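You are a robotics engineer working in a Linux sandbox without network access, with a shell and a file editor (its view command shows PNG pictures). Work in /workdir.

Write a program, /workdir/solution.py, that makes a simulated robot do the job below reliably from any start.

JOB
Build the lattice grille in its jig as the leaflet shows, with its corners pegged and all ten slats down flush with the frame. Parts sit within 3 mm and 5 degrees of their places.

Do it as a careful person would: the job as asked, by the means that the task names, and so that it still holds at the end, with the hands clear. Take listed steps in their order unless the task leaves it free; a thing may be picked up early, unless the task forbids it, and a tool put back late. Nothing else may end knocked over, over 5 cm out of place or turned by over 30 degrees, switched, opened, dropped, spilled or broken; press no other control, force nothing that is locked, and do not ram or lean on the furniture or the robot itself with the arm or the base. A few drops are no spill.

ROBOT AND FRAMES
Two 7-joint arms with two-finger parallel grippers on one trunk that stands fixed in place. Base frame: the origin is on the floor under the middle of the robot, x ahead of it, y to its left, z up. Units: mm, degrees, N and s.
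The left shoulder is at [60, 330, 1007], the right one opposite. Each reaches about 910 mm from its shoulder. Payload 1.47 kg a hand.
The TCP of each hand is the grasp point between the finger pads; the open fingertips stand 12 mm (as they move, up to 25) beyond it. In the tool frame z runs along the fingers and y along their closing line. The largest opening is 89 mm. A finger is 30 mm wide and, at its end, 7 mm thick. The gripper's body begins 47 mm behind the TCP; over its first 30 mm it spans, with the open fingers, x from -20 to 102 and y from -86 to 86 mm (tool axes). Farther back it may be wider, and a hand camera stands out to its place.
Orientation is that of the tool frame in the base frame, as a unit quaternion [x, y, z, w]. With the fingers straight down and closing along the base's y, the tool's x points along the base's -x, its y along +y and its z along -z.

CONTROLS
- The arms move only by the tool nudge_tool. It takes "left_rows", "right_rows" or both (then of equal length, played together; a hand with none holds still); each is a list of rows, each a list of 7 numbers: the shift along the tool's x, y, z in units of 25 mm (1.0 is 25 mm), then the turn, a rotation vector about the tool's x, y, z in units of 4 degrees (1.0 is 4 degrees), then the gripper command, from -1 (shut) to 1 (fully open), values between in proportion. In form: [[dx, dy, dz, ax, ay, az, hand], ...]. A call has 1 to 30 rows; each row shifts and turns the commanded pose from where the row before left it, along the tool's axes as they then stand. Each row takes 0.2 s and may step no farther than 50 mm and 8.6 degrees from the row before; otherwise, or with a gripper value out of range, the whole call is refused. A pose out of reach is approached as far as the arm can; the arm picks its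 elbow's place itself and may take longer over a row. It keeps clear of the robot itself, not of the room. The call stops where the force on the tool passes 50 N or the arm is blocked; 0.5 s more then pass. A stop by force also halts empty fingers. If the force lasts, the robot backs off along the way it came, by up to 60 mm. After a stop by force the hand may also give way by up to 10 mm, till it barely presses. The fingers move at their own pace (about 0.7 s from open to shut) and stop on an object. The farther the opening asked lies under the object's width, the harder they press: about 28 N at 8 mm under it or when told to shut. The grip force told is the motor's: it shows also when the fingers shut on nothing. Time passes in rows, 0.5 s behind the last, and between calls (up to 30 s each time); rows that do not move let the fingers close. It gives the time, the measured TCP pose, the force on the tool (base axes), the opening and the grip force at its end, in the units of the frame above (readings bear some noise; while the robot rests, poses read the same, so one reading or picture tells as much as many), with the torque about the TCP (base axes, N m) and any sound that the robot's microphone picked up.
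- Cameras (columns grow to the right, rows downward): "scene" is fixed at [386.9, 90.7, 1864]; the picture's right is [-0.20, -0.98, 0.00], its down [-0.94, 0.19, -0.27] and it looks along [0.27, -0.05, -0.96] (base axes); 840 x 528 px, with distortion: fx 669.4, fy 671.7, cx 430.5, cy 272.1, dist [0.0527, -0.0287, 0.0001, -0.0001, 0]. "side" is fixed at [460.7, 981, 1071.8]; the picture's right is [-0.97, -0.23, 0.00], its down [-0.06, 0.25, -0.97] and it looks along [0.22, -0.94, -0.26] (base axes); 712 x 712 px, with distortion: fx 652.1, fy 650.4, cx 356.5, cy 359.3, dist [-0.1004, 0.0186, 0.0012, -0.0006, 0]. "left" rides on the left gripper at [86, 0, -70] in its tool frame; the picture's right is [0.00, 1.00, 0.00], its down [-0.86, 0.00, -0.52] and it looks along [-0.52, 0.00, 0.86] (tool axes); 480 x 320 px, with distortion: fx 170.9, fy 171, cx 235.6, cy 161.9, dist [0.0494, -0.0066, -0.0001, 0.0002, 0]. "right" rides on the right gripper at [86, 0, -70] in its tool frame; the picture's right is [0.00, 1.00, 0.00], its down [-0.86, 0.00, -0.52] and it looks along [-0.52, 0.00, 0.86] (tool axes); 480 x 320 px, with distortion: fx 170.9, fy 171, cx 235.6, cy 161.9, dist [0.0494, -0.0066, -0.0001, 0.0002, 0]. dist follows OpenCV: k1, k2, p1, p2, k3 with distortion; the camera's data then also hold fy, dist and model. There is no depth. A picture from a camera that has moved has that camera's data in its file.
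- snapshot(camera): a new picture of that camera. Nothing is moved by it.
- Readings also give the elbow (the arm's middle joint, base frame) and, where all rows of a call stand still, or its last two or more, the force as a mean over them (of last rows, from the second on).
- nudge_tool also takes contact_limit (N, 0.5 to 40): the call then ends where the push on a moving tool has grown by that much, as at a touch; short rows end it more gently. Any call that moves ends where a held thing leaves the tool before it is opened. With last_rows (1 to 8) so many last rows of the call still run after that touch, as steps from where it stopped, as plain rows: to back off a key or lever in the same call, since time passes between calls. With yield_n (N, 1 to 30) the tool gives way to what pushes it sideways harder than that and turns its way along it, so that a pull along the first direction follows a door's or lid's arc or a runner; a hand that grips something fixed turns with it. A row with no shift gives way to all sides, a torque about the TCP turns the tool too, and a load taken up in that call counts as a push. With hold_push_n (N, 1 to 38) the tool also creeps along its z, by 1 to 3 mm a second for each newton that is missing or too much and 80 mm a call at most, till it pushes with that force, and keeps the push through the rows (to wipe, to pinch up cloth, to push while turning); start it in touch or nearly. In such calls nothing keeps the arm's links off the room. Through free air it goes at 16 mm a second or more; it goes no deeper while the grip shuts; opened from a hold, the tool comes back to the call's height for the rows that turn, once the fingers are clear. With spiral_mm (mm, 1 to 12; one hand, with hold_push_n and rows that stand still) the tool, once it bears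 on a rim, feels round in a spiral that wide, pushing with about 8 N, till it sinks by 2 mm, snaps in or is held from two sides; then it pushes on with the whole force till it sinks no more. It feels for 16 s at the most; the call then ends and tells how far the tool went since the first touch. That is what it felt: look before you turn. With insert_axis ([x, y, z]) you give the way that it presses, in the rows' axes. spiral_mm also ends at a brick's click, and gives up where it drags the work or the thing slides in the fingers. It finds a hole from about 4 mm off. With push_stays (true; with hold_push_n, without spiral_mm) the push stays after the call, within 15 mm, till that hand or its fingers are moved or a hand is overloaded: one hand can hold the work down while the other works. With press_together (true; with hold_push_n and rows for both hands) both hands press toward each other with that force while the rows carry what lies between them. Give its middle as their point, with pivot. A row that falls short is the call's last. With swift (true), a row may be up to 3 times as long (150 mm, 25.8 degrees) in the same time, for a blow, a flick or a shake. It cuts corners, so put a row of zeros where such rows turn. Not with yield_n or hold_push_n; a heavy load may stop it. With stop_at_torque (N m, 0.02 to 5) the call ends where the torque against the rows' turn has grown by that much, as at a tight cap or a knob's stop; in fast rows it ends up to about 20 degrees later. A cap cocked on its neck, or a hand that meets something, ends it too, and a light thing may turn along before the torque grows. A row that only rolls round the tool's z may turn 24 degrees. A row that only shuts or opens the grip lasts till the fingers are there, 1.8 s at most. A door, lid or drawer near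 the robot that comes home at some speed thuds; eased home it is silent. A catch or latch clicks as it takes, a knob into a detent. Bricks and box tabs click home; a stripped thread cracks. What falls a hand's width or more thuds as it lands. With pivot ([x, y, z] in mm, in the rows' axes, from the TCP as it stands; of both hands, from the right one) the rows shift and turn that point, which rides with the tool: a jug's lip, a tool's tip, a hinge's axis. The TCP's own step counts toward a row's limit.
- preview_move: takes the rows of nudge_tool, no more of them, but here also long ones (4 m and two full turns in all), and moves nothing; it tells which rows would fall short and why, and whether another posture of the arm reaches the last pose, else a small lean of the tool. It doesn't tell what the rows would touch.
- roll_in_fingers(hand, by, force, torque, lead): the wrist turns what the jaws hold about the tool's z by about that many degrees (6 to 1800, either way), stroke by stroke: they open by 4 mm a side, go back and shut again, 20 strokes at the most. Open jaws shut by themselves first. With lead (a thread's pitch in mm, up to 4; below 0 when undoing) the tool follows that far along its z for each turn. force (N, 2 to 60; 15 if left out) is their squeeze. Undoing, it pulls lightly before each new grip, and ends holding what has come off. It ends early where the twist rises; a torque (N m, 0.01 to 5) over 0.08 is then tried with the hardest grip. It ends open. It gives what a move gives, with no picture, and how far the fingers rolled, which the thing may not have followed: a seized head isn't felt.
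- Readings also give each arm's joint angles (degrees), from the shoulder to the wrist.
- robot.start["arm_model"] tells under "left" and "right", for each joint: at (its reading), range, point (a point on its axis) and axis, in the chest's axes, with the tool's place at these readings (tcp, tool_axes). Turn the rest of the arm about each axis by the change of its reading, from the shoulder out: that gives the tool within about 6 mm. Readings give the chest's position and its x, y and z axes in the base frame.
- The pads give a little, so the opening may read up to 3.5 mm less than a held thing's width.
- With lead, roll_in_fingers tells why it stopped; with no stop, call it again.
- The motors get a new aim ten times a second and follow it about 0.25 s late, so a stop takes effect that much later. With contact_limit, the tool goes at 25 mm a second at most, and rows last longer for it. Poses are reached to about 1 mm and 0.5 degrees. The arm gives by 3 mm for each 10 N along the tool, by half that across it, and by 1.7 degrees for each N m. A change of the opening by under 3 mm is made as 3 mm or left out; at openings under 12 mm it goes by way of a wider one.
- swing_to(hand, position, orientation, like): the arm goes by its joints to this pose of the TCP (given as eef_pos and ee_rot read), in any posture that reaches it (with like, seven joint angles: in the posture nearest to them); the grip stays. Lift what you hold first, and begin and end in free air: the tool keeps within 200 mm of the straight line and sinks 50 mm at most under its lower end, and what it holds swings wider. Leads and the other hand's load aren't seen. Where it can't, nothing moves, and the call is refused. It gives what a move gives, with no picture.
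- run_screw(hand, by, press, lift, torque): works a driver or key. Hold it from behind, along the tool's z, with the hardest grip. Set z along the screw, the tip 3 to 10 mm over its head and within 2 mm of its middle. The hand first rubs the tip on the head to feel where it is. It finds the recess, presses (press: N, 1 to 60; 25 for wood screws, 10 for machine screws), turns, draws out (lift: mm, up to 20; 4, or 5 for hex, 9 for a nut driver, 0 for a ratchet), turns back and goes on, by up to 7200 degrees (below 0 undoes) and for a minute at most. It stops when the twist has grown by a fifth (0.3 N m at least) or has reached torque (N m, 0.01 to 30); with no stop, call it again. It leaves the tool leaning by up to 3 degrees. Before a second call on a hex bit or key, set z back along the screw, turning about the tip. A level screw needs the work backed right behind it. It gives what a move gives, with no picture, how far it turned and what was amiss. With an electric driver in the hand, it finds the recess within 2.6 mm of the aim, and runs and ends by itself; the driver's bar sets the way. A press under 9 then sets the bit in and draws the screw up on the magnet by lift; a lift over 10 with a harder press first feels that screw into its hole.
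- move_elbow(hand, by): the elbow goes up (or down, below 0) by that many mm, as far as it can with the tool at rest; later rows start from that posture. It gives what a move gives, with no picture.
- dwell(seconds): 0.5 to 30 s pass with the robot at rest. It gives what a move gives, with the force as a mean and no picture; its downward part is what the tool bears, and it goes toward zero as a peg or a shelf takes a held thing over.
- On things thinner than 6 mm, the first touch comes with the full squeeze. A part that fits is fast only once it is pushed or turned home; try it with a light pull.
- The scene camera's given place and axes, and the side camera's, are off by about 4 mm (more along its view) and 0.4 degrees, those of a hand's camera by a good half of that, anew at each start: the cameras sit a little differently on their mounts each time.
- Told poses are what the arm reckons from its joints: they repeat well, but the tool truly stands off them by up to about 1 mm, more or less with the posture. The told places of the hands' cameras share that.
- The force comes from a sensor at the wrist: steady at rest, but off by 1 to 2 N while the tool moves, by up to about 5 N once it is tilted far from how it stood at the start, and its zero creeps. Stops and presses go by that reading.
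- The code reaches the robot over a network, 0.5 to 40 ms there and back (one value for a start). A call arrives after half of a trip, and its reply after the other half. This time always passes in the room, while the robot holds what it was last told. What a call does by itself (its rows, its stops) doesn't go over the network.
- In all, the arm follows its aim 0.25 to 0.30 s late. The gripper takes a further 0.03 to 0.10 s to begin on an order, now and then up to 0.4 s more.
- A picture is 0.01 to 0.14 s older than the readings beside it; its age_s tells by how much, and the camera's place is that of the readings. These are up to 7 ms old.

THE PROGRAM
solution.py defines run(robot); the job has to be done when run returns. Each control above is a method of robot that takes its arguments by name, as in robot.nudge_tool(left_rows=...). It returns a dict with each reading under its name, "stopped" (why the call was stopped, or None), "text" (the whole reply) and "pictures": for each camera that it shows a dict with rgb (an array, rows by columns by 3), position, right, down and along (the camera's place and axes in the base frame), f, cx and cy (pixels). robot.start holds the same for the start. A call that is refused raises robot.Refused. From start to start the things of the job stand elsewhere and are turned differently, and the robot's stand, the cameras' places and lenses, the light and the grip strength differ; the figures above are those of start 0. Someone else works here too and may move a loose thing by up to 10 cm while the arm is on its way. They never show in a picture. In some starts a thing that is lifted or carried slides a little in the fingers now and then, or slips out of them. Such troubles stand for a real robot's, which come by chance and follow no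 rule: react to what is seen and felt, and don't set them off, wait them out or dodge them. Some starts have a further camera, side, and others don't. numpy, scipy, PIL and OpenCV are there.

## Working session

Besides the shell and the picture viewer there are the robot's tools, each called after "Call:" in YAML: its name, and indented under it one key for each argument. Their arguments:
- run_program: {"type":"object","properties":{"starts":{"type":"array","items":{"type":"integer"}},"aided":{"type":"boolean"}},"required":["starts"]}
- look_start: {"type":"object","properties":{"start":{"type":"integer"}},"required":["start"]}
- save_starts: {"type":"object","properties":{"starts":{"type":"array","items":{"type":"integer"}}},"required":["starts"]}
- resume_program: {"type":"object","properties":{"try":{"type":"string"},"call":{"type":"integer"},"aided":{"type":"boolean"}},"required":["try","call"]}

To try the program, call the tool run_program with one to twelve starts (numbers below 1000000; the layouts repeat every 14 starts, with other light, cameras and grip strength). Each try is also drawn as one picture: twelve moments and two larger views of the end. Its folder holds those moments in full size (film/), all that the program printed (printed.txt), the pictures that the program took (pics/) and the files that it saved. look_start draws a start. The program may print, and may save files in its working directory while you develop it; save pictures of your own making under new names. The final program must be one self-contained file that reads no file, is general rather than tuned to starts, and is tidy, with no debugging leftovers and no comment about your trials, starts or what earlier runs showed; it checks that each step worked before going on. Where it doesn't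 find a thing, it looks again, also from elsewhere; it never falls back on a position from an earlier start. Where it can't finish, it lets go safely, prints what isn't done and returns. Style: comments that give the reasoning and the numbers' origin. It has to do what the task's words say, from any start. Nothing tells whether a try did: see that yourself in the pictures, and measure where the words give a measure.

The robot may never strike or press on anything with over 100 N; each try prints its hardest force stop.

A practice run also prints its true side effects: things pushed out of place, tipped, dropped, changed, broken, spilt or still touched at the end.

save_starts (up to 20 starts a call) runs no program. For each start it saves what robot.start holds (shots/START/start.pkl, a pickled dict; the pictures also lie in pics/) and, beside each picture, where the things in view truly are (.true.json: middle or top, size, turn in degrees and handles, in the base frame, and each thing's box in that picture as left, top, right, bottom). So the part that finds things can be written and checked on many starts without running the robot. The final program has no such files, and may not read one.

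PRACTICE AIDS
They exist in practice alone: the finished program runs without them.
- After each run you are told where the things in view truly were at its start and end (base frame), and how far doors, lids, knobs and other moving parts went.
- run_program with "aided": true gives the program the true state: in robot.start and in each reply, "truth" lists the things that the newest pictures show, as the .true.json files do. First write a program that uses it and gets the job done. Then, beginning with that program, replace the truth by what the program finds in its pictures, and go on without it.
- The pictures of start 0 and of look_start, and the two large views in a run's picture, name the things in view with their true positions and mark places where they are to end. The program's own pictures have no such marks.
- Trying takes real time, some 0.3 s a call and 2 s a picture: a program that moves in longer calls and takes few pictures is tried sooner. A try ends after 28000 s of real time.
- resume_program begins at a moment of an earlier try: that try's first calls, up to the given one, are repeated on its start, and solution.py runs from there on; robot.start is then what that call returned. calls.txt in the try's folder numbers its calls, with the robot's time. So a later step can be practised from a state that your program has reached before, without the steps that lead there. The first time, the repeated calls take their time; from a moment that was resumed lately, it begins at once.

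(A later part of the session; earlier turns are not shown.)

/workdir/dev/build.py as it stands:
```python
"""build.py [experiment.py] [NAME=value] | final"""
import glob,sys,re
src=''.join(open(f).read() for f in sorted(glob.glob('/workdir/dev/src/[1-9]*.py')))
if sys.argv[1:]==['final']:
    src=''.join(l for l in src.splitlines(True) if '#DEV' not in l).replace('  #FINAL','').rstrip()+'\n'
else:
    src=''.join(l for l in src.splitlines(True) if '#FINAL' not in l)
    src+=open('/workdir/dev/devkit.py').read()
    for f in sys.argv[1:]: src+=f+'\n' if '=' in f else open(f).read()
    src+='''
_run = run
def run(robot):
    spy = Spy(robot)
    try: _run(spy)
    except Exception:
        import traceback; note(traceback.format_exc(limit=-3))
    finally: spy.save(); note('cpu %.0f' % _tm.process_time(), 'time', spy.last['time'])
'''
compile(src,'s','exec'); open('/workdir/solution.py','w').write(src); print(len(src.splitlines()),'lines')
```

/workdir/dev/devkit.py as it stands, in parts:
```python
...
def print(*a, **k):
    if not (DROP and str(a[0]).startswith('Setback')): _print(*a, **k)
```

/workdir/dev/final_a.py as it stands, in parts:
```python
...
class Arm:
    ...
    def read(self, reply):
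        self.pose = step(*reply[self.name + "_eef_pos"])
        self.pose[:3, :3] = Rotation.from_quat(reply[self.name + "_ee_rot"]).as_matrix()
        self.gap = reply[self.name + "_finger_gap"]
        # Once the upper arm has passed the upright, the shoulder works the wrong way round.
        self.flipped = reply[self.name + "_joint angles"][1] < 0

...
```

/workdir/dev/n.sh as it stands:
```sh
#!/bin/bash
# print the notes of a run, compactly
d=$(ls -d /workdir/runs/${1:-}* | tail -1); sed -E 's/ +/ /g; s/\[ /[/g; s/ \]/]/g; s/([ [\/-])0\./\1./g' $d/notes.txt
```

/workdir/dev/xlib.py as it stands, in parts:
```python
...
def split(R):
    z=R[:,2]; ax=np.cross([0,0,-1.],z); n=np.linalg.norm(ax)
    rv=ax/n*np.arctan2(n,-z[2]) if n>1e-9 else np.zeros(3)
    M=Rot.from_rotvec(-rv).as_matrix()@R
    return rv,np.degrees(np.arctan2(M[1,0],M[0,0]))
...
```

```bash
cd /workdir/dev; grep -v "way round" ../runs/037_start64/notes.txt | cut -c1-150 | head -62
```

```text
[0] == checkpoint 156 built 2
[0] push right [ -0.84 -49.99   0.  ] 50.0 lean 26 26
[2]    SHORT right [-167.87 -317.35 -114.13  -14.88   -5.54   91.13] [51.2, 78.4, -87.1, 21.3, 75.9, 89.5, 122.4]
[4] sight stile [-0. -0.  0.  0.  0.  0.] #1 - [0. 0.] 
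[4] TROUBLE the stile is not where it was
[4] == checkpoint 160 built 2
[7] review: lost stile [ 876.34 -290.42  753.16]
[17] locate stile True [ 860.6  -291.01  752.88] yaw -92 tilt 1 [[0.84, 0.98, 0.93], [0.75, 0.98, 0.93]] #2 265/0.96/0.39 #3 272/0.98/0.27 #4 183/0.93
[17] == checkpoint 173 built 2
[31] locate stile False [643.21  52.58 760.2 ] yaw -91 tilt 178 [[-0.08, 0.5, 0.8], [-0.06, 0.44, 0.35]] #6 46/0.48/0.88 #7 18/0.39/0.07 #8 40/0.82/0.
[38] locate stile True [590.27 717.73 785.16] yaw 9 tilt 78 [[0.32, 0.92, 0.43], [0.27, 0.95, 0.23]] #10 50/0.00/9.00 #11 85/0.88/0.12 #12 85/0.86/0.1
[38] == checkpoint 194 built 2
[38] pick right q0 s0 t-1 p10 r-18 d18 15.5
[44] sight stile [-0.4  -0.32  0.53  0.    0.   -0.14] #14 218/0.95/0.12 [0.91 0.91] 
[47] sight stile [ 0.46 -0.37 -0.11  0.    0.   -0.04] #15 235/0.86/0.21 [0.79 0.91] 
[49]   gap 24.1 [ 0.  -0.1  4.4]
[52]    STOP row 22  touch
[54] == checkpoint 210 built 2
[54] pick left q0 s0 t-1 p5 r-0 d18 0.5
[58] sight stile [ 0.9   1.03 -0.09  0.    0.   -0.46] #16 246/0.99/0.15 [0.97 0.89] 
[61] sight stile [ 0.24 -0.09  0.09  0.    0.   -0.03] #17 245/0.91/0.26 [0.88 0.89] 
[63]   gap 24.1 [ 0.  -0.3  0.4]
[64] seat stile left tilt 0.0 20.7
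[69]   held [-0.03 -0.08 -0.23 -1.01  0.35 -0.12] #18 107/0.70/0.35 #19 41/0.73/0.21 [0.67 0.65]
[74]   held [ 0.06 -0.04 -0.05  1.2  -0.38  0.  ] #20 114/0.85/0.24 #21 142/0.96/0.13 [0.88 0.87]
[74]   above [ 0.43  0.14 16.37 -0.99  0.06 -0.31]
[79]   held [ 0.62 -0.02  0.02  0.13 -0.   -0.12] #22 119/0.86/0.27 #23 147/0.97/0.14 [0.9  0.85]
[79]   dipped [ 0.11 -0.29  9.02 -0.06  0.2   0.03] [ 0.2 -0.4 -0.1]
[85]   placed [-0.08  0.35 -0.06 -0.03 -0.15  0.19] #24 226/0.93/0.19 #25 152/0.91/0.12 [0.91 0.86] [0.87 0.81] 
[85] == checkpoint 241 built 3
[85] pick left q1 s-2 t-1 p10 r0 d18 81.1
[89] sight stile [-3.65  3.37  0.    0.    0.   -6.49] #26 131/0.15/0.40 [0.25 0.05] 
[89] TROUBLE the stile is not where it was
[89] == checkpoint 245 built 3
[102] locate stile False [471.91 848.87 752.11] yaw -64 tilt 86 [[-0.12, 0.17, 0.1], [-0.14, 0.07, 0.21]] #27 - #28 58/0.14/0.33 #29 68/0.15/0.34 #30 
[111] locate stile False [641.84 -13.66 751.12] yaw -91 tilt 96 [[-0.06, 0.72, 0.22], [-0.36, 0.26, 0.67]] #31 22/0.50/0.76 #32 5/0.80/0.19 #33 14/0.7
[118] locate stile False [547.26 725.46 776.19] yaw -167 tilt 146 [[0.24, 0.95, 0.28], [0.31, 0.96, 0.0]] #35 - #36 46/0.98/0.10 #37 46/0.98/0.09 #38 
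[127]    swung right [-41.2, 7.8, -1.3, 119.2, 0.3, 52.9, -0.2] [-0.33 -0.51  0.6   0.11 -0.04  0.05]
[138] locate stile False [826.63  53.7  763.14] yaw 90 tilt 0 [[-0.0, 0.82, 0.61], [-0.04, 0.72, 0.55]] #39 123/0.79/0.34 #40 91/0.70/0.11 #41 135/0.8
[146] locate stile True [590.15 722.27 776.74] yaw 11 tilt 122 [[0.24, 0.89, 0.47], [0.41, 0.8, 0.0]] #43 1/0.00/9.00 #44 68/0.85/0.09 #45 68/0.85/0.0
[146] == checkpoint 302 built 3
[146] pick left q1 s-2 t1 p10 r0 d18 85.3
[149] sight stile [ 2.97 12.47 -0.01  0.    0.    1.31] #47 44/0.05/0.08 [0.04 0.  ] 
[149] TROUBLE the stile is not where it was
[149] == checkpoint 305 built 3
[151]    swung left [-39.1, 7.9, -3.4, 119.0, 0.4, 53.3, -0.4] [-0.04  0.78  0.2   0.15 -0.07  0.06]
[163] locate stile False [507.   561.58 753.44] yaw -90 tilt 92 [[-0.15, 0.12, 0.07], [-0.24, 0.17, 0.07]] #48 38/0.00/9.00 #49 62/0.00/9.00 #50 2/0.0
[172] locate stile False [641.74  18.66 764.57] yaw 90 tilt 97 [[-0.08, 0.53, 0.62], [-0.08, 0.69, 0.22]] #52 67/0.90/0.19 #53 64/0.36/0.42 #54 66/0.9
[181] locate stile False [826.3   20.08 766.17] yaw 90 tilt 90 [[-0.1, 0.77, 0.29], [-0.09, 0.34, 0.65]] #56 65/0.80/0.47 #57 139/0.42/0.09 #58 149/0.
[198] locate stile True [591.34 712.34 783.56] yaw 4 tilt 129 [[0.26, 0.91, 0.44], [0.23, 0.96, 0.35]] #60 46/0.00/9.00 #61 83/0.87/0.11 #62 83/0.87/0
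[198] == checkpoint 354 built 3
[198] pick left q1 s-1 t1 p10 r0 d18 87.5
[201] sight stile [ 0. -0.  0.  0.  0.  0.] #64 56/0.00/9.00 [0. 0.] 
[201] TROUBLE the stile is not where it was
[201] == checkpoint 357 built 3
[215] locate stile False [502.2  552.88 754.46] yaw -100 tilt 177 [[-0.54, 0.07, 0.02], [-0.56, 0.05, 0.05]] #65 14/0.29/0.30 #66 109/0.03/0.79 #67 - 
[224] locate stile False [643.06  19.71 761.88] yaw 91 tilt 100 [[-0.1, 0.38, 0.42], [-0.07, 0.33, 0.32]] #69 25/0.36/0.04 #70 66/0.41/0.48 #71 13/0.6
[233] locate stile False [826.18 -13.64 763.03] yaw -90 tilt 180 [[-0.07, 0.85, 0.85], [-0.09, 0.84, 0.84]] #73 95/0.97/0.26 #74 73/0.88/0.05 #75 108/
[250] locate stile False [1020.97 -700.83  752.  ] yaw 110 tilt 90 [[-0.17, 0.0, 0.0], [-0.17, 0.0, 0.0]] #77 19/0.00/9.00 #78 28/0.00/9.00 #79 55/0.0
[261] locate stile False [634.45  12.11 782.33] yaw -92 tilt 167 [[0.0, 0.0, 0.0], [0.0, 0.0, 0.0]] #81 37/0.08/0.61 #82 - #83 - #84 - 
[270] locate stile False [642.38  53.72 761.6 ] yaw -90 tilt 1 [[-0.13, 0.58, 0.15], [-0.08, 0.56, 0.13]] #85 3/0.00/9.00 #86 3/0.00/9.00 #87 7/0.71/0
[280] locate stile False [643.83  19.1  761.67] yaw 90 tilt 177 [[-0.03, 0.67, 0.28], [-0.09, 0.47, 0.33]] #89 16/0.19/0.72 #90 12/0.00/9.00 #91 9/0.0
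```

```bash
cd /workdir/dev; python build.py; sed -i 's/plan\[3\]/plan.shift/g; s/plan\[1\]/plan.start/g; s/plan\[2\]/plan.end/g' t9.py; timeout 550 python t9.py | cut -c1-330
```

```text
2124 lines
 0 x734 [r l s0 t1 p5 r-0 d18 41]> [r l s2 t-1 p30 r0 d18 35] [r l s0 t1 p10 r0 d18 0] [s r s0 t-1 p35 r-6 d18 6] PUSH[-15.   3.] l39-39(1s) [s r s1 t-1 p20 r-18 d18 20]> [s l s0 t1 p30 r0 d18 2] [w l s-1 t1 p20 r0 d12 17] 15s
 1 x735 [r l s0 t1 p5 r-0 d18 42]> [r l s1 t-1 p30 r0 d18 35] [r l s0 t1 p10 r0 d18 0] [s r s1 t-1 p30 r-9 d18 9] PUSH[-35.  -1.] l32-32(2s) [s r s0 t1 p10 r15 d18 8] [w l s-1 t1 p20 r0 d12 19] 11s
 2 x734 [r l s0 t1 p5 r-0 d18 41]> [r l s2 t-1 p30 r0 d18 35] [r l s0 t1 p10 r0 d18 0] [s r s1 t-1 p25 r-12 d18 10] [s r s-2 t1 p40 r18 d18 26]> [s r s0 t1 p10 r0 d18 0] [w l s-1 t1 p15 r-0 d12 20] 11s
 3 x734 [r l s0 t1 p5 r-0 d18 41]> [r l s2 t-1 p25 r-0 d18 34] [r l s0 t1 p10 r0 d18 0] [s r s0 t-1 p35 r-18 d18 12] PUSH[-35.  -1.] l32-32(2s) [s r s0 t1 p5 r15 d18 8] [w l s-2 t1 p15 r-0 d12 19] 13s
 4 x735 [r l s0 t1 p5 r-0 d18 41]> [r l s2 t-1 p30 r0 d18 35] [r l s0 t1 p10 r0 d18 0] [s r s0 t-1 p40 r-12 d18 9] PUSH[-50.   4.] l48-38(2s) [s r s1 t-1 p10 r-18 d18 19]> [s l s0 t1 p30 r0 d18 2] [w l s-1 t1 p20 r0 d12 17] 11s
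 5 x734 [r l s0 t1 p5 r-0 d18 41]> [r l s2 t-1 p25 r-0 d18 34] [r l s0 t1 p10 r0 d18 0] [s r s0 t1 p20 r3 d18 8]> [s l s0 t-1 p10 r0 d18 0] PUSH[-49. -10.] l46-37(1s) PUSH[-15.  -3.] l32-32(1s) [s r s0 t1 p10 r18 d18 9] [w l s-2 t1 p15 r-0 d12 19] 12s
 6 x734 [r l s0 t1 p5 r-0 d18 41]> [r l s2 t-1 p30 r0 d18 35] [r l s0 t1 p10 r0 d18 0] [s r s0 t-1 p35 r-15 d18 10] PUSH[-35.   2.] l35-35(1s) [s r s0 t1 p5 r18 d18 10] [w l s-1 t1 p20 r0 d12 17] 9s
 7 x733 [r l s0 t1 p5 r-0 d18 41]> [r l s2 t-1 p25 r-0 d18 34] [r l s0 t1 p10 r0 d18 0] [s r s0 t-1 p35 r-6 d18 6] [s r s0 t1 p10 r18 d18 9] [w l s-1 t1 p20 r0 d12 17] 7s
 8 x732 [r l s0 t1 p5 r-0 d18 40]> [r l s1 t-1 p35 r0 d18 34] [r l s0 t1 p10 r0 d18 0] [s r s0 t-1 p35 r-12 d18 8] PUSH[-15.   1.] l28-28(1s) [s r s0 t1 p10 r18 d18 9] [w l s-1 t1 p20 r0 d12 17] 8s
 9 x735 [r l s0 t1 p5 r-0 d18 41]> [r l s2 t-1 p30 r0 d18 35] [r l s0 t1 p10 r0 d18 0] [s r s0 t1 p10 r9 d18 10]> [s l s0 t-1 p10 r0 d18 0] PUSH[-50.  -1.] l39-35(1s) [s r s0 t1 p10 r18 d18 9] [w l s-1 t1 p15 r-0 d12 20] 8s
10 x734 [r l s0 t1 p5 r-0 d18 41]> [r l s2 t-1 p25 r-0 d18 34] [r l s0 t1 p10 r0 d18 0] [s r s0 t-1 p35 r-6 d18 6] [s r s0 t1 p10 r18 d18 9] [w l s-1 t1 p15 r-0 d12 18] 8s
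11 x736 [r l s0 t1 p5 r-0 d18 42]> [r l s1 t-1 p35 r0 d18 36] [r l s0 t1 p10 r0 d18 0] [s r s0 t-1 p40 r-9 d18 8] PUSH[-15.   2.] l28-28(1s) [s r s0 t1 p5 r18 d18 10] [w l s-1 t1 p20 r0 d12 19] 10s
12 x734 [r l s0 t1 p5 r-0 d18 41]> [r l s2 t-1 p30 r0 d18 35] [r l s0 t1 p10 r0 d18 0] [s r s0 t-1 p35 r-6 d18 6] PUSH[-23.  -9.] l39-37(1s) [s r s-1 t1 p15 r18 d18 12] [w l s-1 t1 p20 r0 d12 17] 10s
13 x734 [r l s0 t1 p5 r-0 d18 41]> [r l s2 t-1 p30 r0 d18 35] [r l s0 t1 p10 r0 d18 0] [s r s0 t1 p10 r6 d18 9]> [s l s0 t-1 p10 r0 d18 0] [s r s-2 t1 p15 r18 d18 18] [w l s-1 t1 p20 r0 d12 17] 7s
```

Call:
run_program:
  starts: [64,72,73,74,75]

```text
start 64: the program ran to its end; ended at 1276 s after 778 calls; force stops 0; side effects: none; picture: runs/038_start64/film.png
truly, at the start (base frame, mm): long frame rail middle [702.0, 221.0, 754.0], turned 4.0 degrees; short frame stile middle [798.0, -304.0, 754.0], turned -86.0 degrees; long frame rail middle [705.0, 276.0, 754.0], turned -1.0 degrees; short frame stile middle [861.0, -291.0, 754.0], turned -92.0 degrees; maple slat middle [549.0, -257.0, 758.0], turned -103.0 degrees; maple slat middle [586.0, -265.0, 758.0], turned -103.0 degrees; maple slat middle [623.0, -274.0, 758.0], turned -103.0 degrees; maple slat middle [660.0, -283.0, 758.0], turned -103.0 degrees; maple slat middle [697.0, -292.0, 758.0], turned -103.0 degrees; maple slat middle [734.0, -301.0, 758.0], turned -103.0 degrees; walnut slat middle [688.0, 457.0, 758.0], turned 18.0 degrees; walnut slat middle [700.0, 421.0, 758.0], turned 18.0 degrees; walnut slat middle [712.0, 385.0, 758.0], turned 18.0 degrees; walnut slat middle [724.0, 349.0, 758.0], turned 18.0 degrees; corner peg middle [564.0, 31.0, 761.0], turned -93.0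 degrees; corner peg middle [561.0, -15.0, 761.0], turned -93.0 degrees
truly, at the end (base frame, mm): long frame rail middle [826.0, 20.0, 763.0], turned 90.0 degrees; short frame stile middle [734.0, 145.0, 763.0], turned -180.0 degrees; long frame rail middle [643.0, 20.0, 763.0], turned -90.0 degrees; short frame stile middle [734.0, -106.0, 763.0], turned 0.0 degrees; maple slat middle [734.0, -63.0, 765.0], turned -180.0 degrees; maple slat middle [735.0, -30.0, 765.0], turned 0.0 degrees; maple slat middle [735.0, 3.0, 765.0], turned 0.0 degrees; maple slat middle [735.0, 37.0, 765.0], turned -180.0 degrees; maple slat middle [734.0, 70.0, 765.0], turned -180.0 degrees; maple slat middle [734.0, 104.0, 765.0], turned -180.0 degrees; walnut slat middle [784.0, 20.0, 765.0], turned -90.0 degrees; walnut slat middle [751.0, 20.0, 765.0], turned -90.0 degrees; walnut slat middle [718.0, 20.0, 765.0], turned -90.0 degrees; walnut slat middle [684.0, 20.0, 765.0], turned 90.0 degrees; corner peg middle [643.0, 145.0, 771.0], turned 180.0 degrees; corner peg middle [643.0, -106.0, 771.0], turned 180.0 degrees
Setback: the rail has slipped out of the fingers.
Setback: the stile has slipped out of the fingers.
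Setback: the walnut slat has slipped out of the fingers.
The grille is built: frame pegged, all ten slats flush.

start 72: the program ran to its end; ended at 1088 s after 683 calls; force stops 0; side effects: none; picture: runs/038_start72/film.png
truly, at the start (base frame, mm): long frame rail middle [693.0, 226.0, 754.0], turned 1.0 degrees; short frame stile middle [819.0, -279.0, 754.0], turned -89.0 degrees; long frame rail middle [762.0, 274.0, 754.0], turned 2.0 degrees; short frame stile middle [926.0, -300.0, 754.0], turned -56.0 degrees; maple slat middle [560.0, -236.0, 758.0], turned -107.0 degrees; maple slat middle [596.0, -247.0, 758.0], turned -107.0 degrees; maple slat middle [632.0, -258.0, 758.0], turned -107.0 degrees; maple slat middle [669.0, -269.0, 758.0], turned -107.0 degrees; maple slat middle [705.0, -280.0, 758.0], turned -107.0 degrees; maple slat middle [741.0, -291.0, 758.0], turned -107.0 degrees; walnut slat middle [693.0, 462.0, 758.0], turned 1.0 degrees; walnut slat middle [694.0, 424.0, 758.0], turned 1.0 degrees; walnut slat middle [695.0, 386.0, 758.0], turned 1.0 degrees; walnut slat middle [696.0, 348.0, 758.0], turned 1.0 degrees; corner peg middle [552.0, 26.0, 761.0], turned -90.0 degrees; corner peg middle [552.0, -20.0, 761.0], turned -90.0 degrees
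truly, at the end (base frame, mm): long frame rail middle [643.0, 20.0, 763.0], turned -90.0 degrees; short frame stile middle [734.0, 145.0, 763.0], turned -180.0 degrees; long frame rail middle [827.0, 20.0, 763.0], turned 90.0 degrees; short frame stile middle [735.0, -106.0, 763.0], turned 0.0 degrees; maple slat middle [735.0, -64.0, 765.0], turned -180.0 degrees; maple slat middle [734.0, -30.0, 765.0], turned 0.0 degrees; maple slat middle [734.0, 3.0, 765.0], turned -180.0 degrees; maple slat middle [734.0, 36.0, 765.0], turned -180.0 degrees; maple slat middle [734.0, 70.0, 765.0], turned 0.0 degrees; maple slat middle [734.0, 103.0, 765.0], turned -180.0 degrees; walnut slat middle [784.0, 20.0, 765.0], turned -90.0 degrees; walnut slat middle [751.0, 20.0, 765.0], turned -90.0 degrees; walnut slat middle [718.0, 20.0, 765.0], turned -90.0 degrees; walnut slat middle [684.0, 20.0, 765.0], turned 90.0 degrees; corner peg middle [643.0, 145.0, 771.0], turned -179.0 degrees; corner peg middle [643.0, -106.0, 771.0], turned -176.0 degrees
The grille is built: frame pegged, all ten slats flush.

start 73: the program ran to its end; ended at 1051 s after 676 calls; force stops 0; side effects: none; picture: runs/038_start73/film.png
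truly, at the start (base frame, mm): long frame rail middle [714.0, 221.0, 754.0], turned 5.0 degrees; short frame stile middle [825.0, -312.0, 754.0], turned -89.0 degrees; long frame rail middle [715.0, 298.0, 754.0], turned 1.0 degrees; short frame stile middle [877.0, -274.0, 754.0], turned -89.0 degrees; maple slat middle [567.0, -238.0, 758.0], turned -92.0 degrees; maple slat middle [605.0, -240.0, 758.0], turned -92.0 degrees; maple slat middle [643.0, -241.0, 758.0], turned -92.0 degrees; maple slat middle [681.0, -243.0, 758.0], turned -92.0 degrees; maple slat middle [719.0, -244.0, 758.0], turned -92.0 degrees; maple slat middle [757.0, -246.0, 758.0], turned -92.0 degrees; walnut slat middle [693.0, 484.0, 758.0], turned -19.0 degrees; walnut slat middle [681.0, 448.0, 758.0], turned -19.0 degrees; walnut slat middle [669.0, 412.0, 758.0], turned -19.0 degrees; walnut slat middle [656.0, 376.0, 758.0], turned -19.0 degrees; corner peg middle [570.0, 112.0, 761.0], turned -101.0 degrees; corner peg middle [561.0, 67.0, 761.0], turned -101.0 degrees
truly, at the end (base frame, mm): long frame rail middle [827.0, 21.0, 763.0], turned 90.0 degrees; short frame stile middle [736.0, 146.0, 763.0], turned 180.0 degrees; long frame rail middle [643.0, 21.0, 763.0], turned -90.0 degrees; short frame stile middle [735.0, -104.0, 763.0], turned 0.0 degrees; maple slat middle [735.0, -63.0, 765.0], turned -180.0 degrees; maple slat middle [735.0, -29.0, 765.0], turned 0.0 degrees; maple slat middle [736.0, 4.0, 765.0], turned 0.0 degrees; maple slat middle [735.0, 37.0, 765.0], turned -180.0 degrees; maple slat middle [735.0, 71.0, 765.0], turned 0.0 degrees; maple slat middle [736.0, 104.0, 765.0], turned -180.0 degrees; walnut slat middle [685.0, 20.0, 765.0], turned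 90.0 degrees; walnut slat middle [719.0, 20.0, 765.0], turned -90.0 degrees; walnut slat middle [752.0, 21.0, 765.0], turned -90.0 degrees; walnut slat middle [785.0, 20.0, 765.0], turned -90.0 degrees; corner peg middle [644.0, 146.0, 771.0], turned 178.0 degrees; corner peg middle [643.0, -104.0, 771.0], turned -180.0 degrees
The grille is built: frame pegged, all ten slats flush.

start 74: the program ran to its end; ended at 1104 s after 704 calls; force stops 0; side effects: none; picture: runs/038_start74/film.png
truly, at the start (base frame, mm): long frame rail middle [736.0, 212.0, 754.0], turned -1.0 degrees; short frame stile middle [812.0, -328.0, 754.0], turned -93.0 degrees; long frame rail middle [780.0, 289.0, 754.0], turned 12.0 degrees; short frame stile middle [911.0, -221.0, 754.0], turned -95.0 degrees; maple slat middle [557.0, -291.0, 758.0], turned -79.0 degrees; maple slat middle [594.0, -284.0, 758.0], turned -79.0 degrees; maple slat middle [631.0, -277.0, 758.0], turned -79.0 degrees; maple slat middle [669.0, -269.0, 758.0], turned -79.0 degrees; maple slat middle [706.0, -262.0, 758.0], turned -79.0 degrees; maple slat middle [743.0, -255.0, 758.0], turned -79.0 degrees; walnut slat middle [736.0, 479.0, 758.0], turned 8.0 degrees; walnut slat middle [741.0, 442.0, 758.0], turned 8.0 degrees; walnut slat middle [746.0, 404.0, 758.0], turned 8.0 degrees; walnut slat middle [751.0, 366.0, 758.0], turned 8.0 degrees; corner peg middle [562.0, 82.0, 761.0], turned -88.0 degrees; corner peg middle [563.0, 36.0, 761.0], turned -88.0 degrees
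truly, at the end (base frame, mm): long frame rail middle [643.0, 21.0, 763.0], turned -90.0 degrees; short frame stile middle [734.0, 146.0, 763.0], turned 180.0 degrees; long frame rail middle [826.0, 21.0, 763.0], turned 90.0 degrees; short frame stile middle [734.0, -105.0, 763.0], turned 0.0 degrees; maple slat middle [734.0, -63.0, 765.0], turned -180.0 degrees; maple slat middle [734.0, -29.0, 765.0], turned 180.0 degrees; maple slat middle [734.0, 4.0, 765.0], turned 0.0 degrees; maple slat middle [734.0, 37.0, 765.0], turned 180.0 degrees; maple slat middle [734.0, 71.0, 765.0], turned 180.0 degrees; maple slat middle [734.0, 104.0, 765.0], turned 0.0 degrees; walnut slat middle [784.0, 21.0, 765.0], turned -90.0 degrees; walnut slat middle [751.0, 21.0, 765.0], turned -90.0 degrees; walnut slat middle [717.0, 21.0, 765.0], turned -90.0 degrees; walnut slat middle [684.0, 21.0, 765.0], turned 90.0 degrees; corner peg middle [643.0, 146.0, 771.0], turned -179.0 degrees; corner peg middle [643.0, -105.0, 771.0], turned 180.0 degrees
The grille is built: frame pegged, all ten slats flush.

start 75: the program ran to its end; ended at 1344 s after 871 calls; force stops 0; side effects: none; picture: runs/038_start75/film.png
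truly, at the start (base frame, mm): long frame rail middle [673.0, 220.0, 754.0], turned -6.0 degrees; short frame stile middle [802.0, -318.0, 754.0], turned -79.0 degrees; long frame rail middle [695.0, 284.0, 754.0], turned -2.0 degrees; short frame stile middle [923.0, -288.0, 754.0], turned -78.0 degrees; maple slat middle [538.0, -257.0, 758.0], turned -88.0 degrees; maple slat middle [576.0, -256.0, 758.0], turned -88.0 degrees; maple slat middle [614.0, -255.0, 758.0], turned -88.0 degrees; maple slat middle [652.0, -254.0, 758.0], turned -88.0 degrees; maple slat middle [690.0, -253.0, 758.0], turned -88.0 degrees; maple slat middle [728.0, -252.0, 758.0], turned -88.0 degrees; walnut slat middle [644.0, 460.0, 758.0], turned 5.0 degrees; walnut slat middle [648.0, 422.0, 758.0], turned 5.0 degrees; walnut slat middle [651.0, 385.0, 758.0], turned 5.0 degrees; walnut slat middle [655.0, 347.0, 758.0], turned 5.0 degrees; corner peg middle [564.0, 28.0, 761.0], turned -99.0 degrees; corner peg middle [557.0, -17.0, 761.0], turned -99.0 degrees
truly, at the end (base frame, mm): long frame rail middle [644.0, 20.0, 763.0], turned -90.0 degrees; short frame stile middle [736.0, 145.0, 763.0], turned 180.0 degrees; long frame rail middle [827.0, 20.0, 763.0], turned 90.0 degrees; short frame stile middle [735.0, -105.0, 763.0], turned 0.0 degrees; maple slat middle [735.0, -63.0, 765.0], turned 180.0 degrees; maple slat middle [735.0, -30.0, 765.0], turned 0.0 degrees; maple slat middle [735.0, 4.0, 765.0], turned 180.0 degrees; maple slat middle [735.0, 37.0, 765.0], turned 180.0 degrees; maple slat middle [735.0, 70.0, 765.0], turned 180.0 degrees; maple slat middle [735.0, 104.0, 765.0], turned 0.0 degrees; walnut slat middle [785.0, 20.0, 765.0], turned -90.0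 degrees; walnut slat middle [752.0, 20.0, 765.0], turned -90.0 degrees; walnut slat middle [718.0, 20.0, 765.0], turned -90.0 degrees; walnut slat middle [685.0, 20.0, 765.0], turned 90.0 degrees; corner peg middle [644.0, 145.0, 771.0], turned -180.0 degrees; corner peg middle [643.0, -105.0, 771.0], turned 180.0 degrees
Setback: the rail doesn't go into its seat.
The grille is built: frame pegged, all ten slats flush.
```

```bash
cd /workdir/dev; cat z.sh; for s in 64 75; do bash z.sh 038_start$s | cut -c1-1800; echo; done; grep -n "TROUBLE" ../runs/038_start75/notes.txt
```

```text
#!/bin/bash
# a run in one paragraph
/workdir/dev/n.sh $1 | python3 -c "
import sys,re
out=[]; last=0
for l in sys.stdin:
    m=re.match(r'\[(\d+)\] ?(.*)',l)
    if not m: out.append(l.strip()); continue
    n,t=m.groups(); w=t.split()
    if t.startswith('=='):
        if int(w[-1])!=last: last=int(w[-1]); out.append('|%d'%last)
    elif t.startswith('pick'):
        if w[2]!='q0': out.append('pick:'+w[1][0]+w[2])
    elif t.startswith('TEST'): out.append('DROP')
    elif 'held thing left' in t: out.append('SLIP')
    elif t.startswith('TROUBLE'):
        if 'slipped' not in t: out.append('[%s]%s;'%(n,t[11:]))
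    elif t.startswith('locate'):
        c=re.search(r'\[(.*?)\]',t).group(1).split(); out.append('loc%s(%s t%s)'%('' if 'True' in t else 'FAIL',','.join('%.0f'%float(x) for x in c),re.search(r'tilt (\d+)',t).group(1)))
    elif t.startswith(('hand','push','press','SHORT','THUD')): out.append(w[0]+('[%s]'%n if w[0] in ('SHORT','press') else ''))
    elif t.startswith('STOP') and 'touch' not in t: out.append('[%s]%s'%(n,t[:90]))
    elif t.startswith(('GAVE','review','Trace','cpu')): out.append('[%s]%s'%(n,t[:70]))
print(' '.join(out))"
|1 SLIP loc(696,233,753 t0) |2 SLIP loc(834,-300,752 t90) push loc(833,-350,752 t90) pick:rq1 hand |3 |4 |5 |6 |7 |8 |9 |10 |11 |12 |13 |14 |15 SLIP loc(716,362,758 t90) pick:lq1 hand |16 |17 SHORT[778] [778]cpu 146 time 1276.5

|1 SHORT[163] SHORT[168] SHORT[170] SHORT[175] SHORT[177] SHORT[182] SHORT[187] SHORT[189] SHORT[194] SHORT[200] SHORT[205] SHORT[211] SHORT[213] SHORT[218] SHORT[223] SHORT[225] SHORT[230] SHORT[232] SHORT[237] SHORT[242] SHORT[244] SHORT[249] SHORT[251] [254] rail doesn't go into its seat; loc(710,68,763 t0) |2 |3 push loc(872,-299,754 t0) |4 |5 |6 |7 |8 |9 |10 |11 |12 |13 |14 |15 |16 |17 [871]cpu 146 time 1343.7

130:[254] TROUBLE the rail doesn't go into its seat
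```

```bash
cd /workdir/dev; awk '/built 1/{f=1} f' ../runs/038_start75/notes.txt | cut -c1-170 | sed -n '1,42p;100,125p'
```

```text
[89] == checkpoint 89 built 1
[89] pick left q0 s0 t1 p10 r0 d18 0.0
[93] sight rail [ 1.32 -1.09 -0.45  0.    0.    0.01] #14 281/0.99/0.15 [0.98 0.9 ] 
[96] sight rail [-4.76  3.57 -0.72  0.    0.    0.49] #15 231/0.58/0.17 [0.7  0.16] 
[98]   gap 23.9 [0.  0.  0.1]
[99] seat rail left tilt 0.0 34.1
[104]   held [-2.69 -0.49  0.43  0.03  1.01 -0.31] #16 104/0.82/0.15 #17 70/0.24/0.15 [0.57 0.5 ]
[109]   held [ 0.62  0.06  0.36  0.02 -1.83  0.13] #18 107/0.80/0.27 #19 179/0.40/0.19 [0.57 0.38]
[109]   above [ 1.06 -0.36 12.85 -0.07 -2.06  0.05]
[111]    STOP row 4 ( touch
[114]   held [-0.43 -0.21 -0.45  0.16 -2.14 -0.16] #20 107/0.82/0.30 #21 186/0.42/0.15 [0.6 0.4]
[114]   dipped [-0.14  0.32 11.15 -0.07 -2.45 -0.41] [ 0.2 -0.1  0.3]
[114]   spiral
[116]    STOP row 2 ( touch
[119]    differ rail [0.37 0.4 ] [ 1.27  0.1   2.06  0.06 -1.89 -0.13] [-0.47  0.13 -1.15  0.29 -4.59 -0.09]
[119]   held [-0.47  0.13 -1.15  0.29 -4.59 -0.09] #22 109/0.83/0.23 #23 195/0.39/0.25 [0.61 0.28]
[119]   dipped [ 0.45  0.17  5.05  0.42 -4.21  0.09] [-0.1  0.2  0.4]
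[123]   held [ 0.   -0.1  -0.36  0.29 -2.07  0.25] #24 114/0.69/0.16 #25 181/0.40/0.16 [0.55 0.34]
[123]   above [ 0.59 -0.06 13.16  0.4  -1.79  0.29]
[125]    STOP row 5 ( touch
[128]    differ rail [0.33 0.41] [ 2.18  0.48  2.55  0.17 -1.86  0.03] [-0.41  0.58 -0.94  0.24 -4.47 -0.02]
[128]   held [-0.41  0.58 -0.94  0.24 -4.47 -0.02] #26 132/0.66/0.17 #27 189/0.41/0.15 [0.53 0.38]
[128]   dipped [ 1.4   0.25  5.18  0.4  -4.24  0.25] [-0.1  0.2  0.7]
[128]   spiral
[133]    differ rail [0.28 0.38] [ 2.37 -0.37  2.15 -0.22 -2.04  0.24] [-0.4  -0.34 -1.04 -0.44 -4.32  0.17]
[133]   held [-0.4  -0.34 -1.04 -0.44 -4.32  0.17] #28 152/0.58/0.16 #29 193/0.42/0.21 [0.53 0.33]
[133]   dipped [ 1.09 -0.95  5.15 -0.33 -4.16 -0.05] [-0.7  0.9  2.9]
[137]   held [ 0.01 -0.47  0.13 -0.44 -1.89  0.  ] #30 157/0.55/0.15 #31 180/0.36/0.22 [0.48 0.31]
[137]   above [ 0.13 -0.86 13.22 -0.45 -1.63 -0.11]
[139]    STOP row 4 ( touch
[142]   held [-0.14  0.19 -0.38 -0.19 -2.47  0.06] #32 156/0.57/0.14 #33 190/0.37/0.20 [0.48 0.38]
[142]   dipped [ 0.49  0.21 10.85 -0.16 -2.48 -0.23] [-0.2  0.2  0.5]
[142]   spiral
[147]   held [-0.29  0.02 -0.9   0.63 -3.71 -0.08] #34 117/0.70/0.16 #35 193/0.25/0.12 [0.46 0.29]
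[147]   dipped [ 0.28  0.36  5.34  0.51 -3.93  0.18] [-1.3  1.   3.1]
[151]   held [-0.07  0.29 -0.28  0.1  -2.26  0.04] #36 110/0.84/0.14 #37 181/0.32/0.15 [0.55 0.38]
[151]   above [ 0.14 -0.35 11.75  0.03 -2.33  0.31]
[153]    STOP row 4 ( touch
[156]    differ rail [0.24 0.35] [ 4.93  0.02  2.45  0.05 -2.18 -0.07] [-0.61 -0.1  -0.64  0.14 -4.26  0.08]
[156]   held [-0.61 -0.1  -0.64  0.14 -4.26  0.08] #38 90/0.84/0.11 #39 188/0.26/0.09 [0.48 0.33]
[156]   dipped [ 0.78 -0.71  5.12  0.06 -4.19  0.31] [ 0.6 -0.4  0.7]
[156]   spiral
[247]   dipped [-4.43 -8.99  4.38  1.69 -3.56 -0.68] [ 0.3 -0.7  3. ]
[247]   spiral
[249]    SHORT left [-5.   10.73  5.85  1.85  3.54 -0.17] [41.6, 77.8, -20.3, 24.3, -2.7, 95.1, -56.3]
[251]    SHORT left [-6.57 10.85  3.24  1.85  3.54 -0.17] [41.6, 77.8, -20.3, 24.3, -2.7, 95.1, -56.3]
[254]   held [-0.07  0.05 -0.07  0.17 -0.04 -0.03] #70 76/0.66/0.24 #71 168/0.27/0.17 [0.44 0.25]
[254]   dipped [-4.63 -8.86  4.25  1.87 -3.62 -0.7 ] [ 0.2 -0.3  2.9]
[254] TROUBLE the rail doesn't go into its seat
[261]    STOP row 7 ( touch
[263] == checkpoint 263 built 1
[278]    way round rail [806. -22.  17. 456.]
[278] locate rail True [710.35  68.03 763.38] yaw 89 tilt 0 [[0.29, 0.92, 0.96], [0.04, 0.92, 0.96]] #72 175/1.00/0.64 #73 297/0.94/0.11 #74 300/0.99/0.25 #75 294/0.90/0.
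[278] == checkpoint 278 built 1
[278] pick left q0 s0 t-1 p10 r0 d18 0.0
[281] sight rail [ 0.13  0.19 -0.12  0.    0.   -0.03] #76 264/1.00/0.20 [0.98 0.92] 
[284] sight rail [ 0.18 -0.   -0.11  0.    0.   -0.02] #77 204/1.00/0.20 [0.96 0.88] 
[286]   gap 23.9 [ 0.2 -0.5  0.6]
[287] seat rail left tilt 0.0 19.3
[293]   held [ 0.3   0.11 -1.24  0.84 -0.09 -0.24] #78 103/0.91/0.45 #79 156/0.86/0.19 [0.85 0.85]
[298]   held [-0.07  0.06 -0.95 -1.3   0.59  0.17] #80 113/0.91/0.21 #81 135/0.87/0.16 [0.85 0.86]
[298]   above [ 0.3   1.01 11.72  1.23 -0.43  0.3 ]
[303]   held [ 0.04  0.02  0.27 -0.17 -0.16 -0.03] #82 112/0.96/0.22 #83 137/0.97/0.16 [0.95 0.87]
[303]   dipped [ 0.13  0.26  4.64  0.17 -0.08 -0.12] [-0.5 -0.1 -0.8]
[309]   placed [ 0.01 -0.01 -0.39  0.02 -0.08 -0.26] #84 223/1.00/0.19 #85 192/1.00/0.14 [0.97 0.9 ] [0.96 0.92] 
[309]    way round rail [430. 179. 179. 224.]
[309] == checkpoint 309 built 2
[309] pick right q0 s0 t1 p15 r3 d18 8.0
```

```bash
cd /workdir/dev; python - <<'E'
import cv2,numpy as np
ims=[cv2.imread('../runs/038_start75/seen/%03d.jpg'%n) for n in (14,15,19,71)]
ims=[cv2.resize(i,(660,440)) for i in ims]
cv2.imwrite('out/a.png',np.vstack([np.hstack(ims[:2]),np.hstack(ims[2:])]))
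E
grep -n "^def agreement" -A16 src/30_vision.py; grep -n "^def tally" -A18 src/30_vision.py
```

```text
186:def agreement(views, thing, others):
187-    """The share of the thing's edges that the pictures bear out: those along it, those across."""
188-    seen, due = tally(views, thing, others)
189-    return seen / (due + 5)      # so that a few points prove nothing
190-
191-
192-def better_turn(views, part, others):
193-    """The part's pose after a half turn, if its notches and laps then fit better; else None."""
194-    def evidence(pose):
195-        # A count and not a share, or notches that the model has out of sight would cost nothing.
196-        seen, due = tally(views, Thing(part.shape, pose),
197-                          [other for other in others if other is not part])
198-        return (2 * seen - due).sum() + 15 * (pose is part.pose)     # a wrong turn costs some 50
199-
200-    middle = part.pose @ step(*part.shape.bounds.mean(0))
201-    axes = np.eye(3)[:3 if part.shape in BARS else 0 if part.shape is PEG else 1]
202-    poses = [part.pose] + [stepped(part.pose, middle, (0, 0, 0, *180 * axis)) for axis in axes]
175:def tally(views, thing, others):
176-    """How many edge points the pictures bear out, and of how many: along the thing, and across."""
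177-    seen, due = np.zeros((2, 2))
178-    for outline in filter(len, (Outline(view, thing, others) for view in views)):
179-        miss, found = outline.measure(1.5)
180-        kinds = np.array([outline.lengthwise, ~outline.lengthwise])
181-        seen += (kinds & found & (abs(miss) < 1)).sum(1)
182-        due += kinds.sum(1)
183-    return seen, due
184-
185-
186-def agreement(views, thing, others):
187-    """The share of the thing's edges that the pictures bear out: those along it, those across."""
188-    seen, due = tally(views, thing, others)
189-    return seen / (due + 5)      # so that a few points prove nothing
190-
191-
192-def better_turn(views, part, others):
193-    """The part's pose after a half turn, if its notches and laps then fit better; else None."""
```

View /workdir/dev/out/a.png

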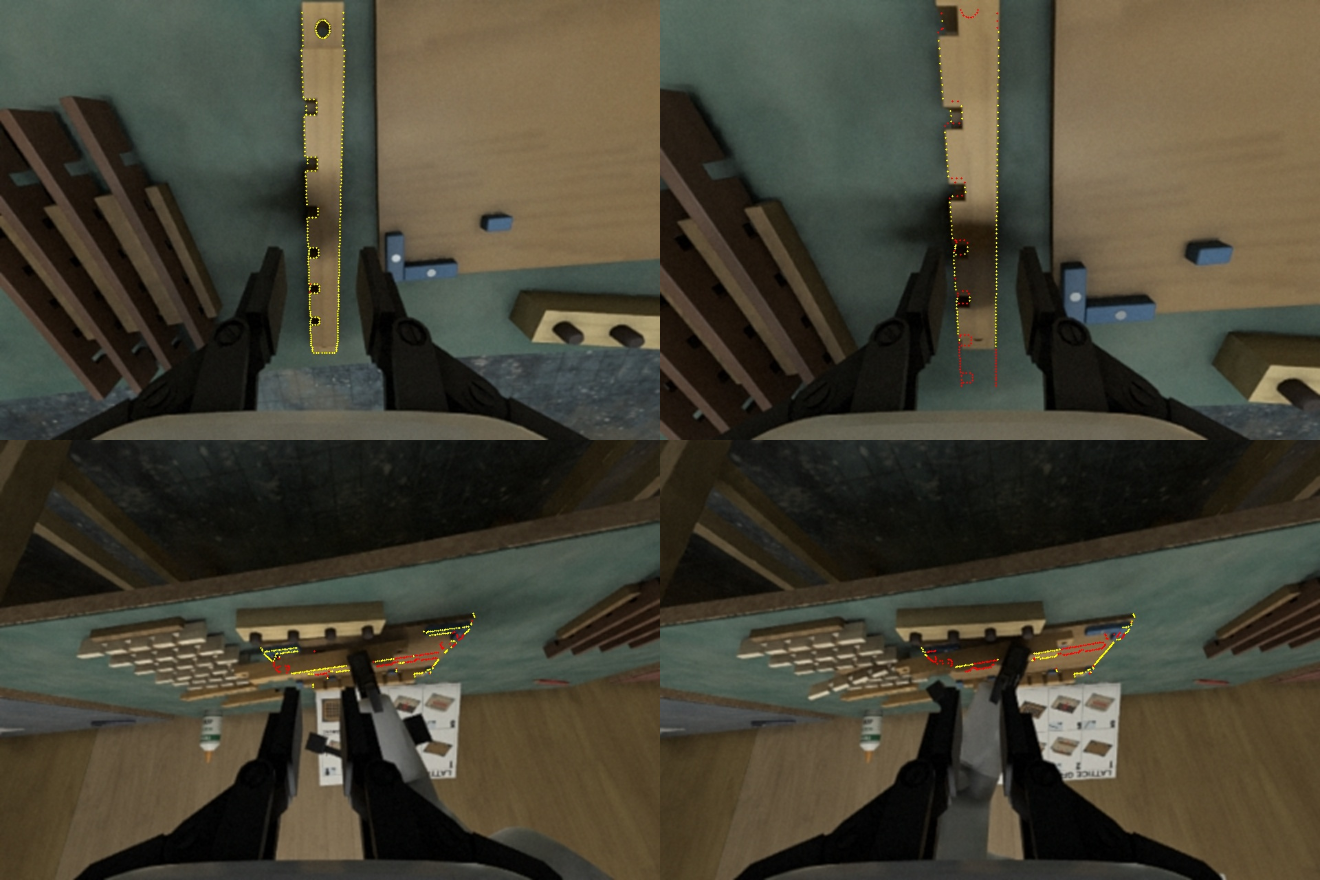

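```bash
cd /workdir/dev; cat > /tmp/s.py <<'E'
import glob,re,collections,numpy as np
D=collections.defaultdict(list)
for f in sorted(glob.glob('/workdir/runs/02[6-9]_*/notes.txt')+glob.glob('/workdir/runs/03[48]_*/notes.txt')):
    k=0;q='';L=open(f).read().splitlines()
    for i,l in enumerate(L):
        if '] pick' in l or '] push' in l: k=0; q='push' if '] push' in l else l.split()[3]
        m=re.match(r'\[(\d+)\] sight (\w+).*?\[(.*?)\].*(#\d+).*\[(.*?)\]',l)
        if m:
            a=[float(x) for x in m.group(5).split()]; k+=1
            rej=i+1<len(L) and 'TROUBLE' in L[i+1]
            if not rej: D[m.group(2),q if q in('q0','push') else 'q+',k].append((a[1],a[0],f.split('/')[3][:3]+'_'+f.split('/')[3][9:],m.group(4)))
for key in sorted(D):
    v=sorted(D[key]); a=np.array([x[:2] for x in v])
    print(key,len(v),'across pct5/50',np.percentile(a[:,0],[5,50]).round(2),'along min',a[:,1].min(),v[:4])
E
python /tmp/s.py
```

```text
('maple', 'push', 1) 3 across pct5/50 [0.81 0.84] along min 0.96 [(0.81, 0.96, '029_51', '#79'), (0.84, 0.96, '029_51', '#84'), (0.86, 0.96, '029_51', '#89')]
('maple', 'q+', 1) 4 across pct5/50 [0.57 0.71] along min 0.85 [(0.55, 0.85, '027_40', '#89'), (0.7, 0.95, '029_51', '#94'), (0.72, 0.92, '029_51', '#100'), (0.85, 0.96, '029_51', '#160')]
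('maple', 'q+', 2) 4 across pct5/50 [0.6  0.71] along min 0.7 [(0.6, 0.75, '029_51', '#101'), (0.63, 0.7, '027_40', '#90'), (0.79, 0.86, '029_51', '#95'), (0.89, 0.93, '029_51', '#161')]
('maple', 'q0', 1) 304 across pct5/50 [0.48 0.71] along min 0.92 [(0.42, 0.95, '026_29', '#79'), (0.42, 0.95, '027_32', '#73'), (0.42, 0.95, '028_41', '#74'), (0.42, 0.95, '028_47', '#75')]
('maple', 'q0', 2) 304 across pct5/50 [0.6  0.72] along min 0.85 [(0.52, 0.9, '027_38', '#85'), (0.53, 0.86, '028_41', '#75'), (0.54, 0.87, '027_32', '#104'), (0.55, 0.88, '027_40', '#118')]
('peg', 'q0', 1) 200 across pct5/50 [0.79 0.83] along min 0.0 [(0.76, 0.29, '027_32', '#67'), (0.76, 0.29, '027_37', '#71'), (0.78, 0.29, '029_54', '#61'), (0.78, 0.29, '029_54', '#67')]
('peg', 'q0', 2) 200 across pct5/50 [0.68 0.76] along min 0.0 [(0.57, 0.6, '027_37', '#78'), (0.62, 0.53, '029_54', '#62'), (0.66, 0.67, '034_60', '#76'), (0.66, 0.68, '027_39', '#73')]
('rail', 'q+', 1) 2 across pct5/50 [0.52 0.72] along min 0.97 [(0.5, 0.97, '027_37', '#20'), (0.95, 0.97, '029_59', '#26')]
('rail', 'q+', 2) 2 across pct5/50 [0.52 0.72] along min 0.89 [(0.5, 0.89, '027_37', '#21'), (0.95, 0.97, '029_59', '#27')]
('rail', 'q0', 1) 168 across pct5/50 [0.89 0.92] along min 0.96 [(0.88, 0.97, '027_37', '#2'), (0.88, 0.98, '027_32', '#2'), (0.88, 0.98, '029_53', '#2'), (0.89, 0.97, '027_36', '#4')]
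('rail', 'q0', 2) 158 across pct5/50 [0.85 0.89] along min 0.7 [(0.16, 0.7, '038_75', '#15'), (0.78, 0.97, '038_64', '#3'), (0.82, 0.97, '028_41', '#3'), (0.82, 0.97, '028_49', '#3')]
('stile', 'push', 1) 49 across pct5/50 [0.68 0.85] along min 0.61 [(0.63, 0.89, '038_64', '#36'), (0.67, 0.92, '027_40', '#34'), (0.68, 0.93, '028_40', '#34'), (0.69, 0.83, '038_74', '#34')]
('stile', 'q+', 1) 4 across pct5/50 [0.66 0.82] along min 0.75 [(0.64, 0.96, '027_34', '#47'), (0.74, 0.75, '038_64', '#41'), (0.89, 0.97, '029_58', '#40'), (0.89, 0.97, '029_58', '#46')]
('stile', 'q+', 2) 3 across pct5/50 [0.51 0.6 ] along min 0.51 [(0.5, 0.51, '038_64', '#42'), (0.6, 0.83, '027_34', '#48'), (0.86, 0.97, '029_58', '#47')]
('stile', 'q0', 1) 136 across pct5/50 [0.81 0.89] along min 0.71 [(0.76, 0.81, '028_41', '#36'), (0.76, 0.93, '027_32', '#24'), (0.78, 0.91, '026_30', '#24'), (0.79, 0.9, '038_74', '#24')]
('stile', 'q0', 2) 134 across pct5/50 [0.79 0.87] along min 0.66 [(0.74, 0.78, '028_41', '#37'), (0.76, 0.82, '027_40', '#40'), (0.77, 0.96, '027_35', '#31'), (0.78, 0.85, '028_40', '#40')]
('walnut', 'q+', 1) 3 across pct5/50 [0.67 0.76] along min 0.87 [(0.66, 0.89, '034_61', '#202'), (0.76, 0.87, '038_64', '#169'), (0.85, 0.94, '034_61', '#172')]
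('walnut', 'q+', 2) 3 across pct5/50 [0.57 0.72] along min 0.76 [(0.55, 0.76, '034_61', '#203'), (0.72, 0.94, '034_61', '#173'), (0.8, 0.82, '038_64', '#170')]
('walnut', 'q0', 1) 214 across pct5/50 [0.38 0.58] along min 0.5 [(0.0, 0.5, '027_40', '#216'), (0.1, 0.93, '028_47', '#170'), (0.17, 0.59, '027_40', '#309'), (0.29, 0.62, '027_40', '#279')]
('walnut', 'q0', 2) 213 across pct5/50 [0. 0.] along min 0.55 [(0.0, 0.55, '027_40', '#280'), (0.0, 0.57, '027_40', '#336'), (0.0, 0.61, '027_40', '#310'), (0.0, 0.69, '027_35', '#185')]
```

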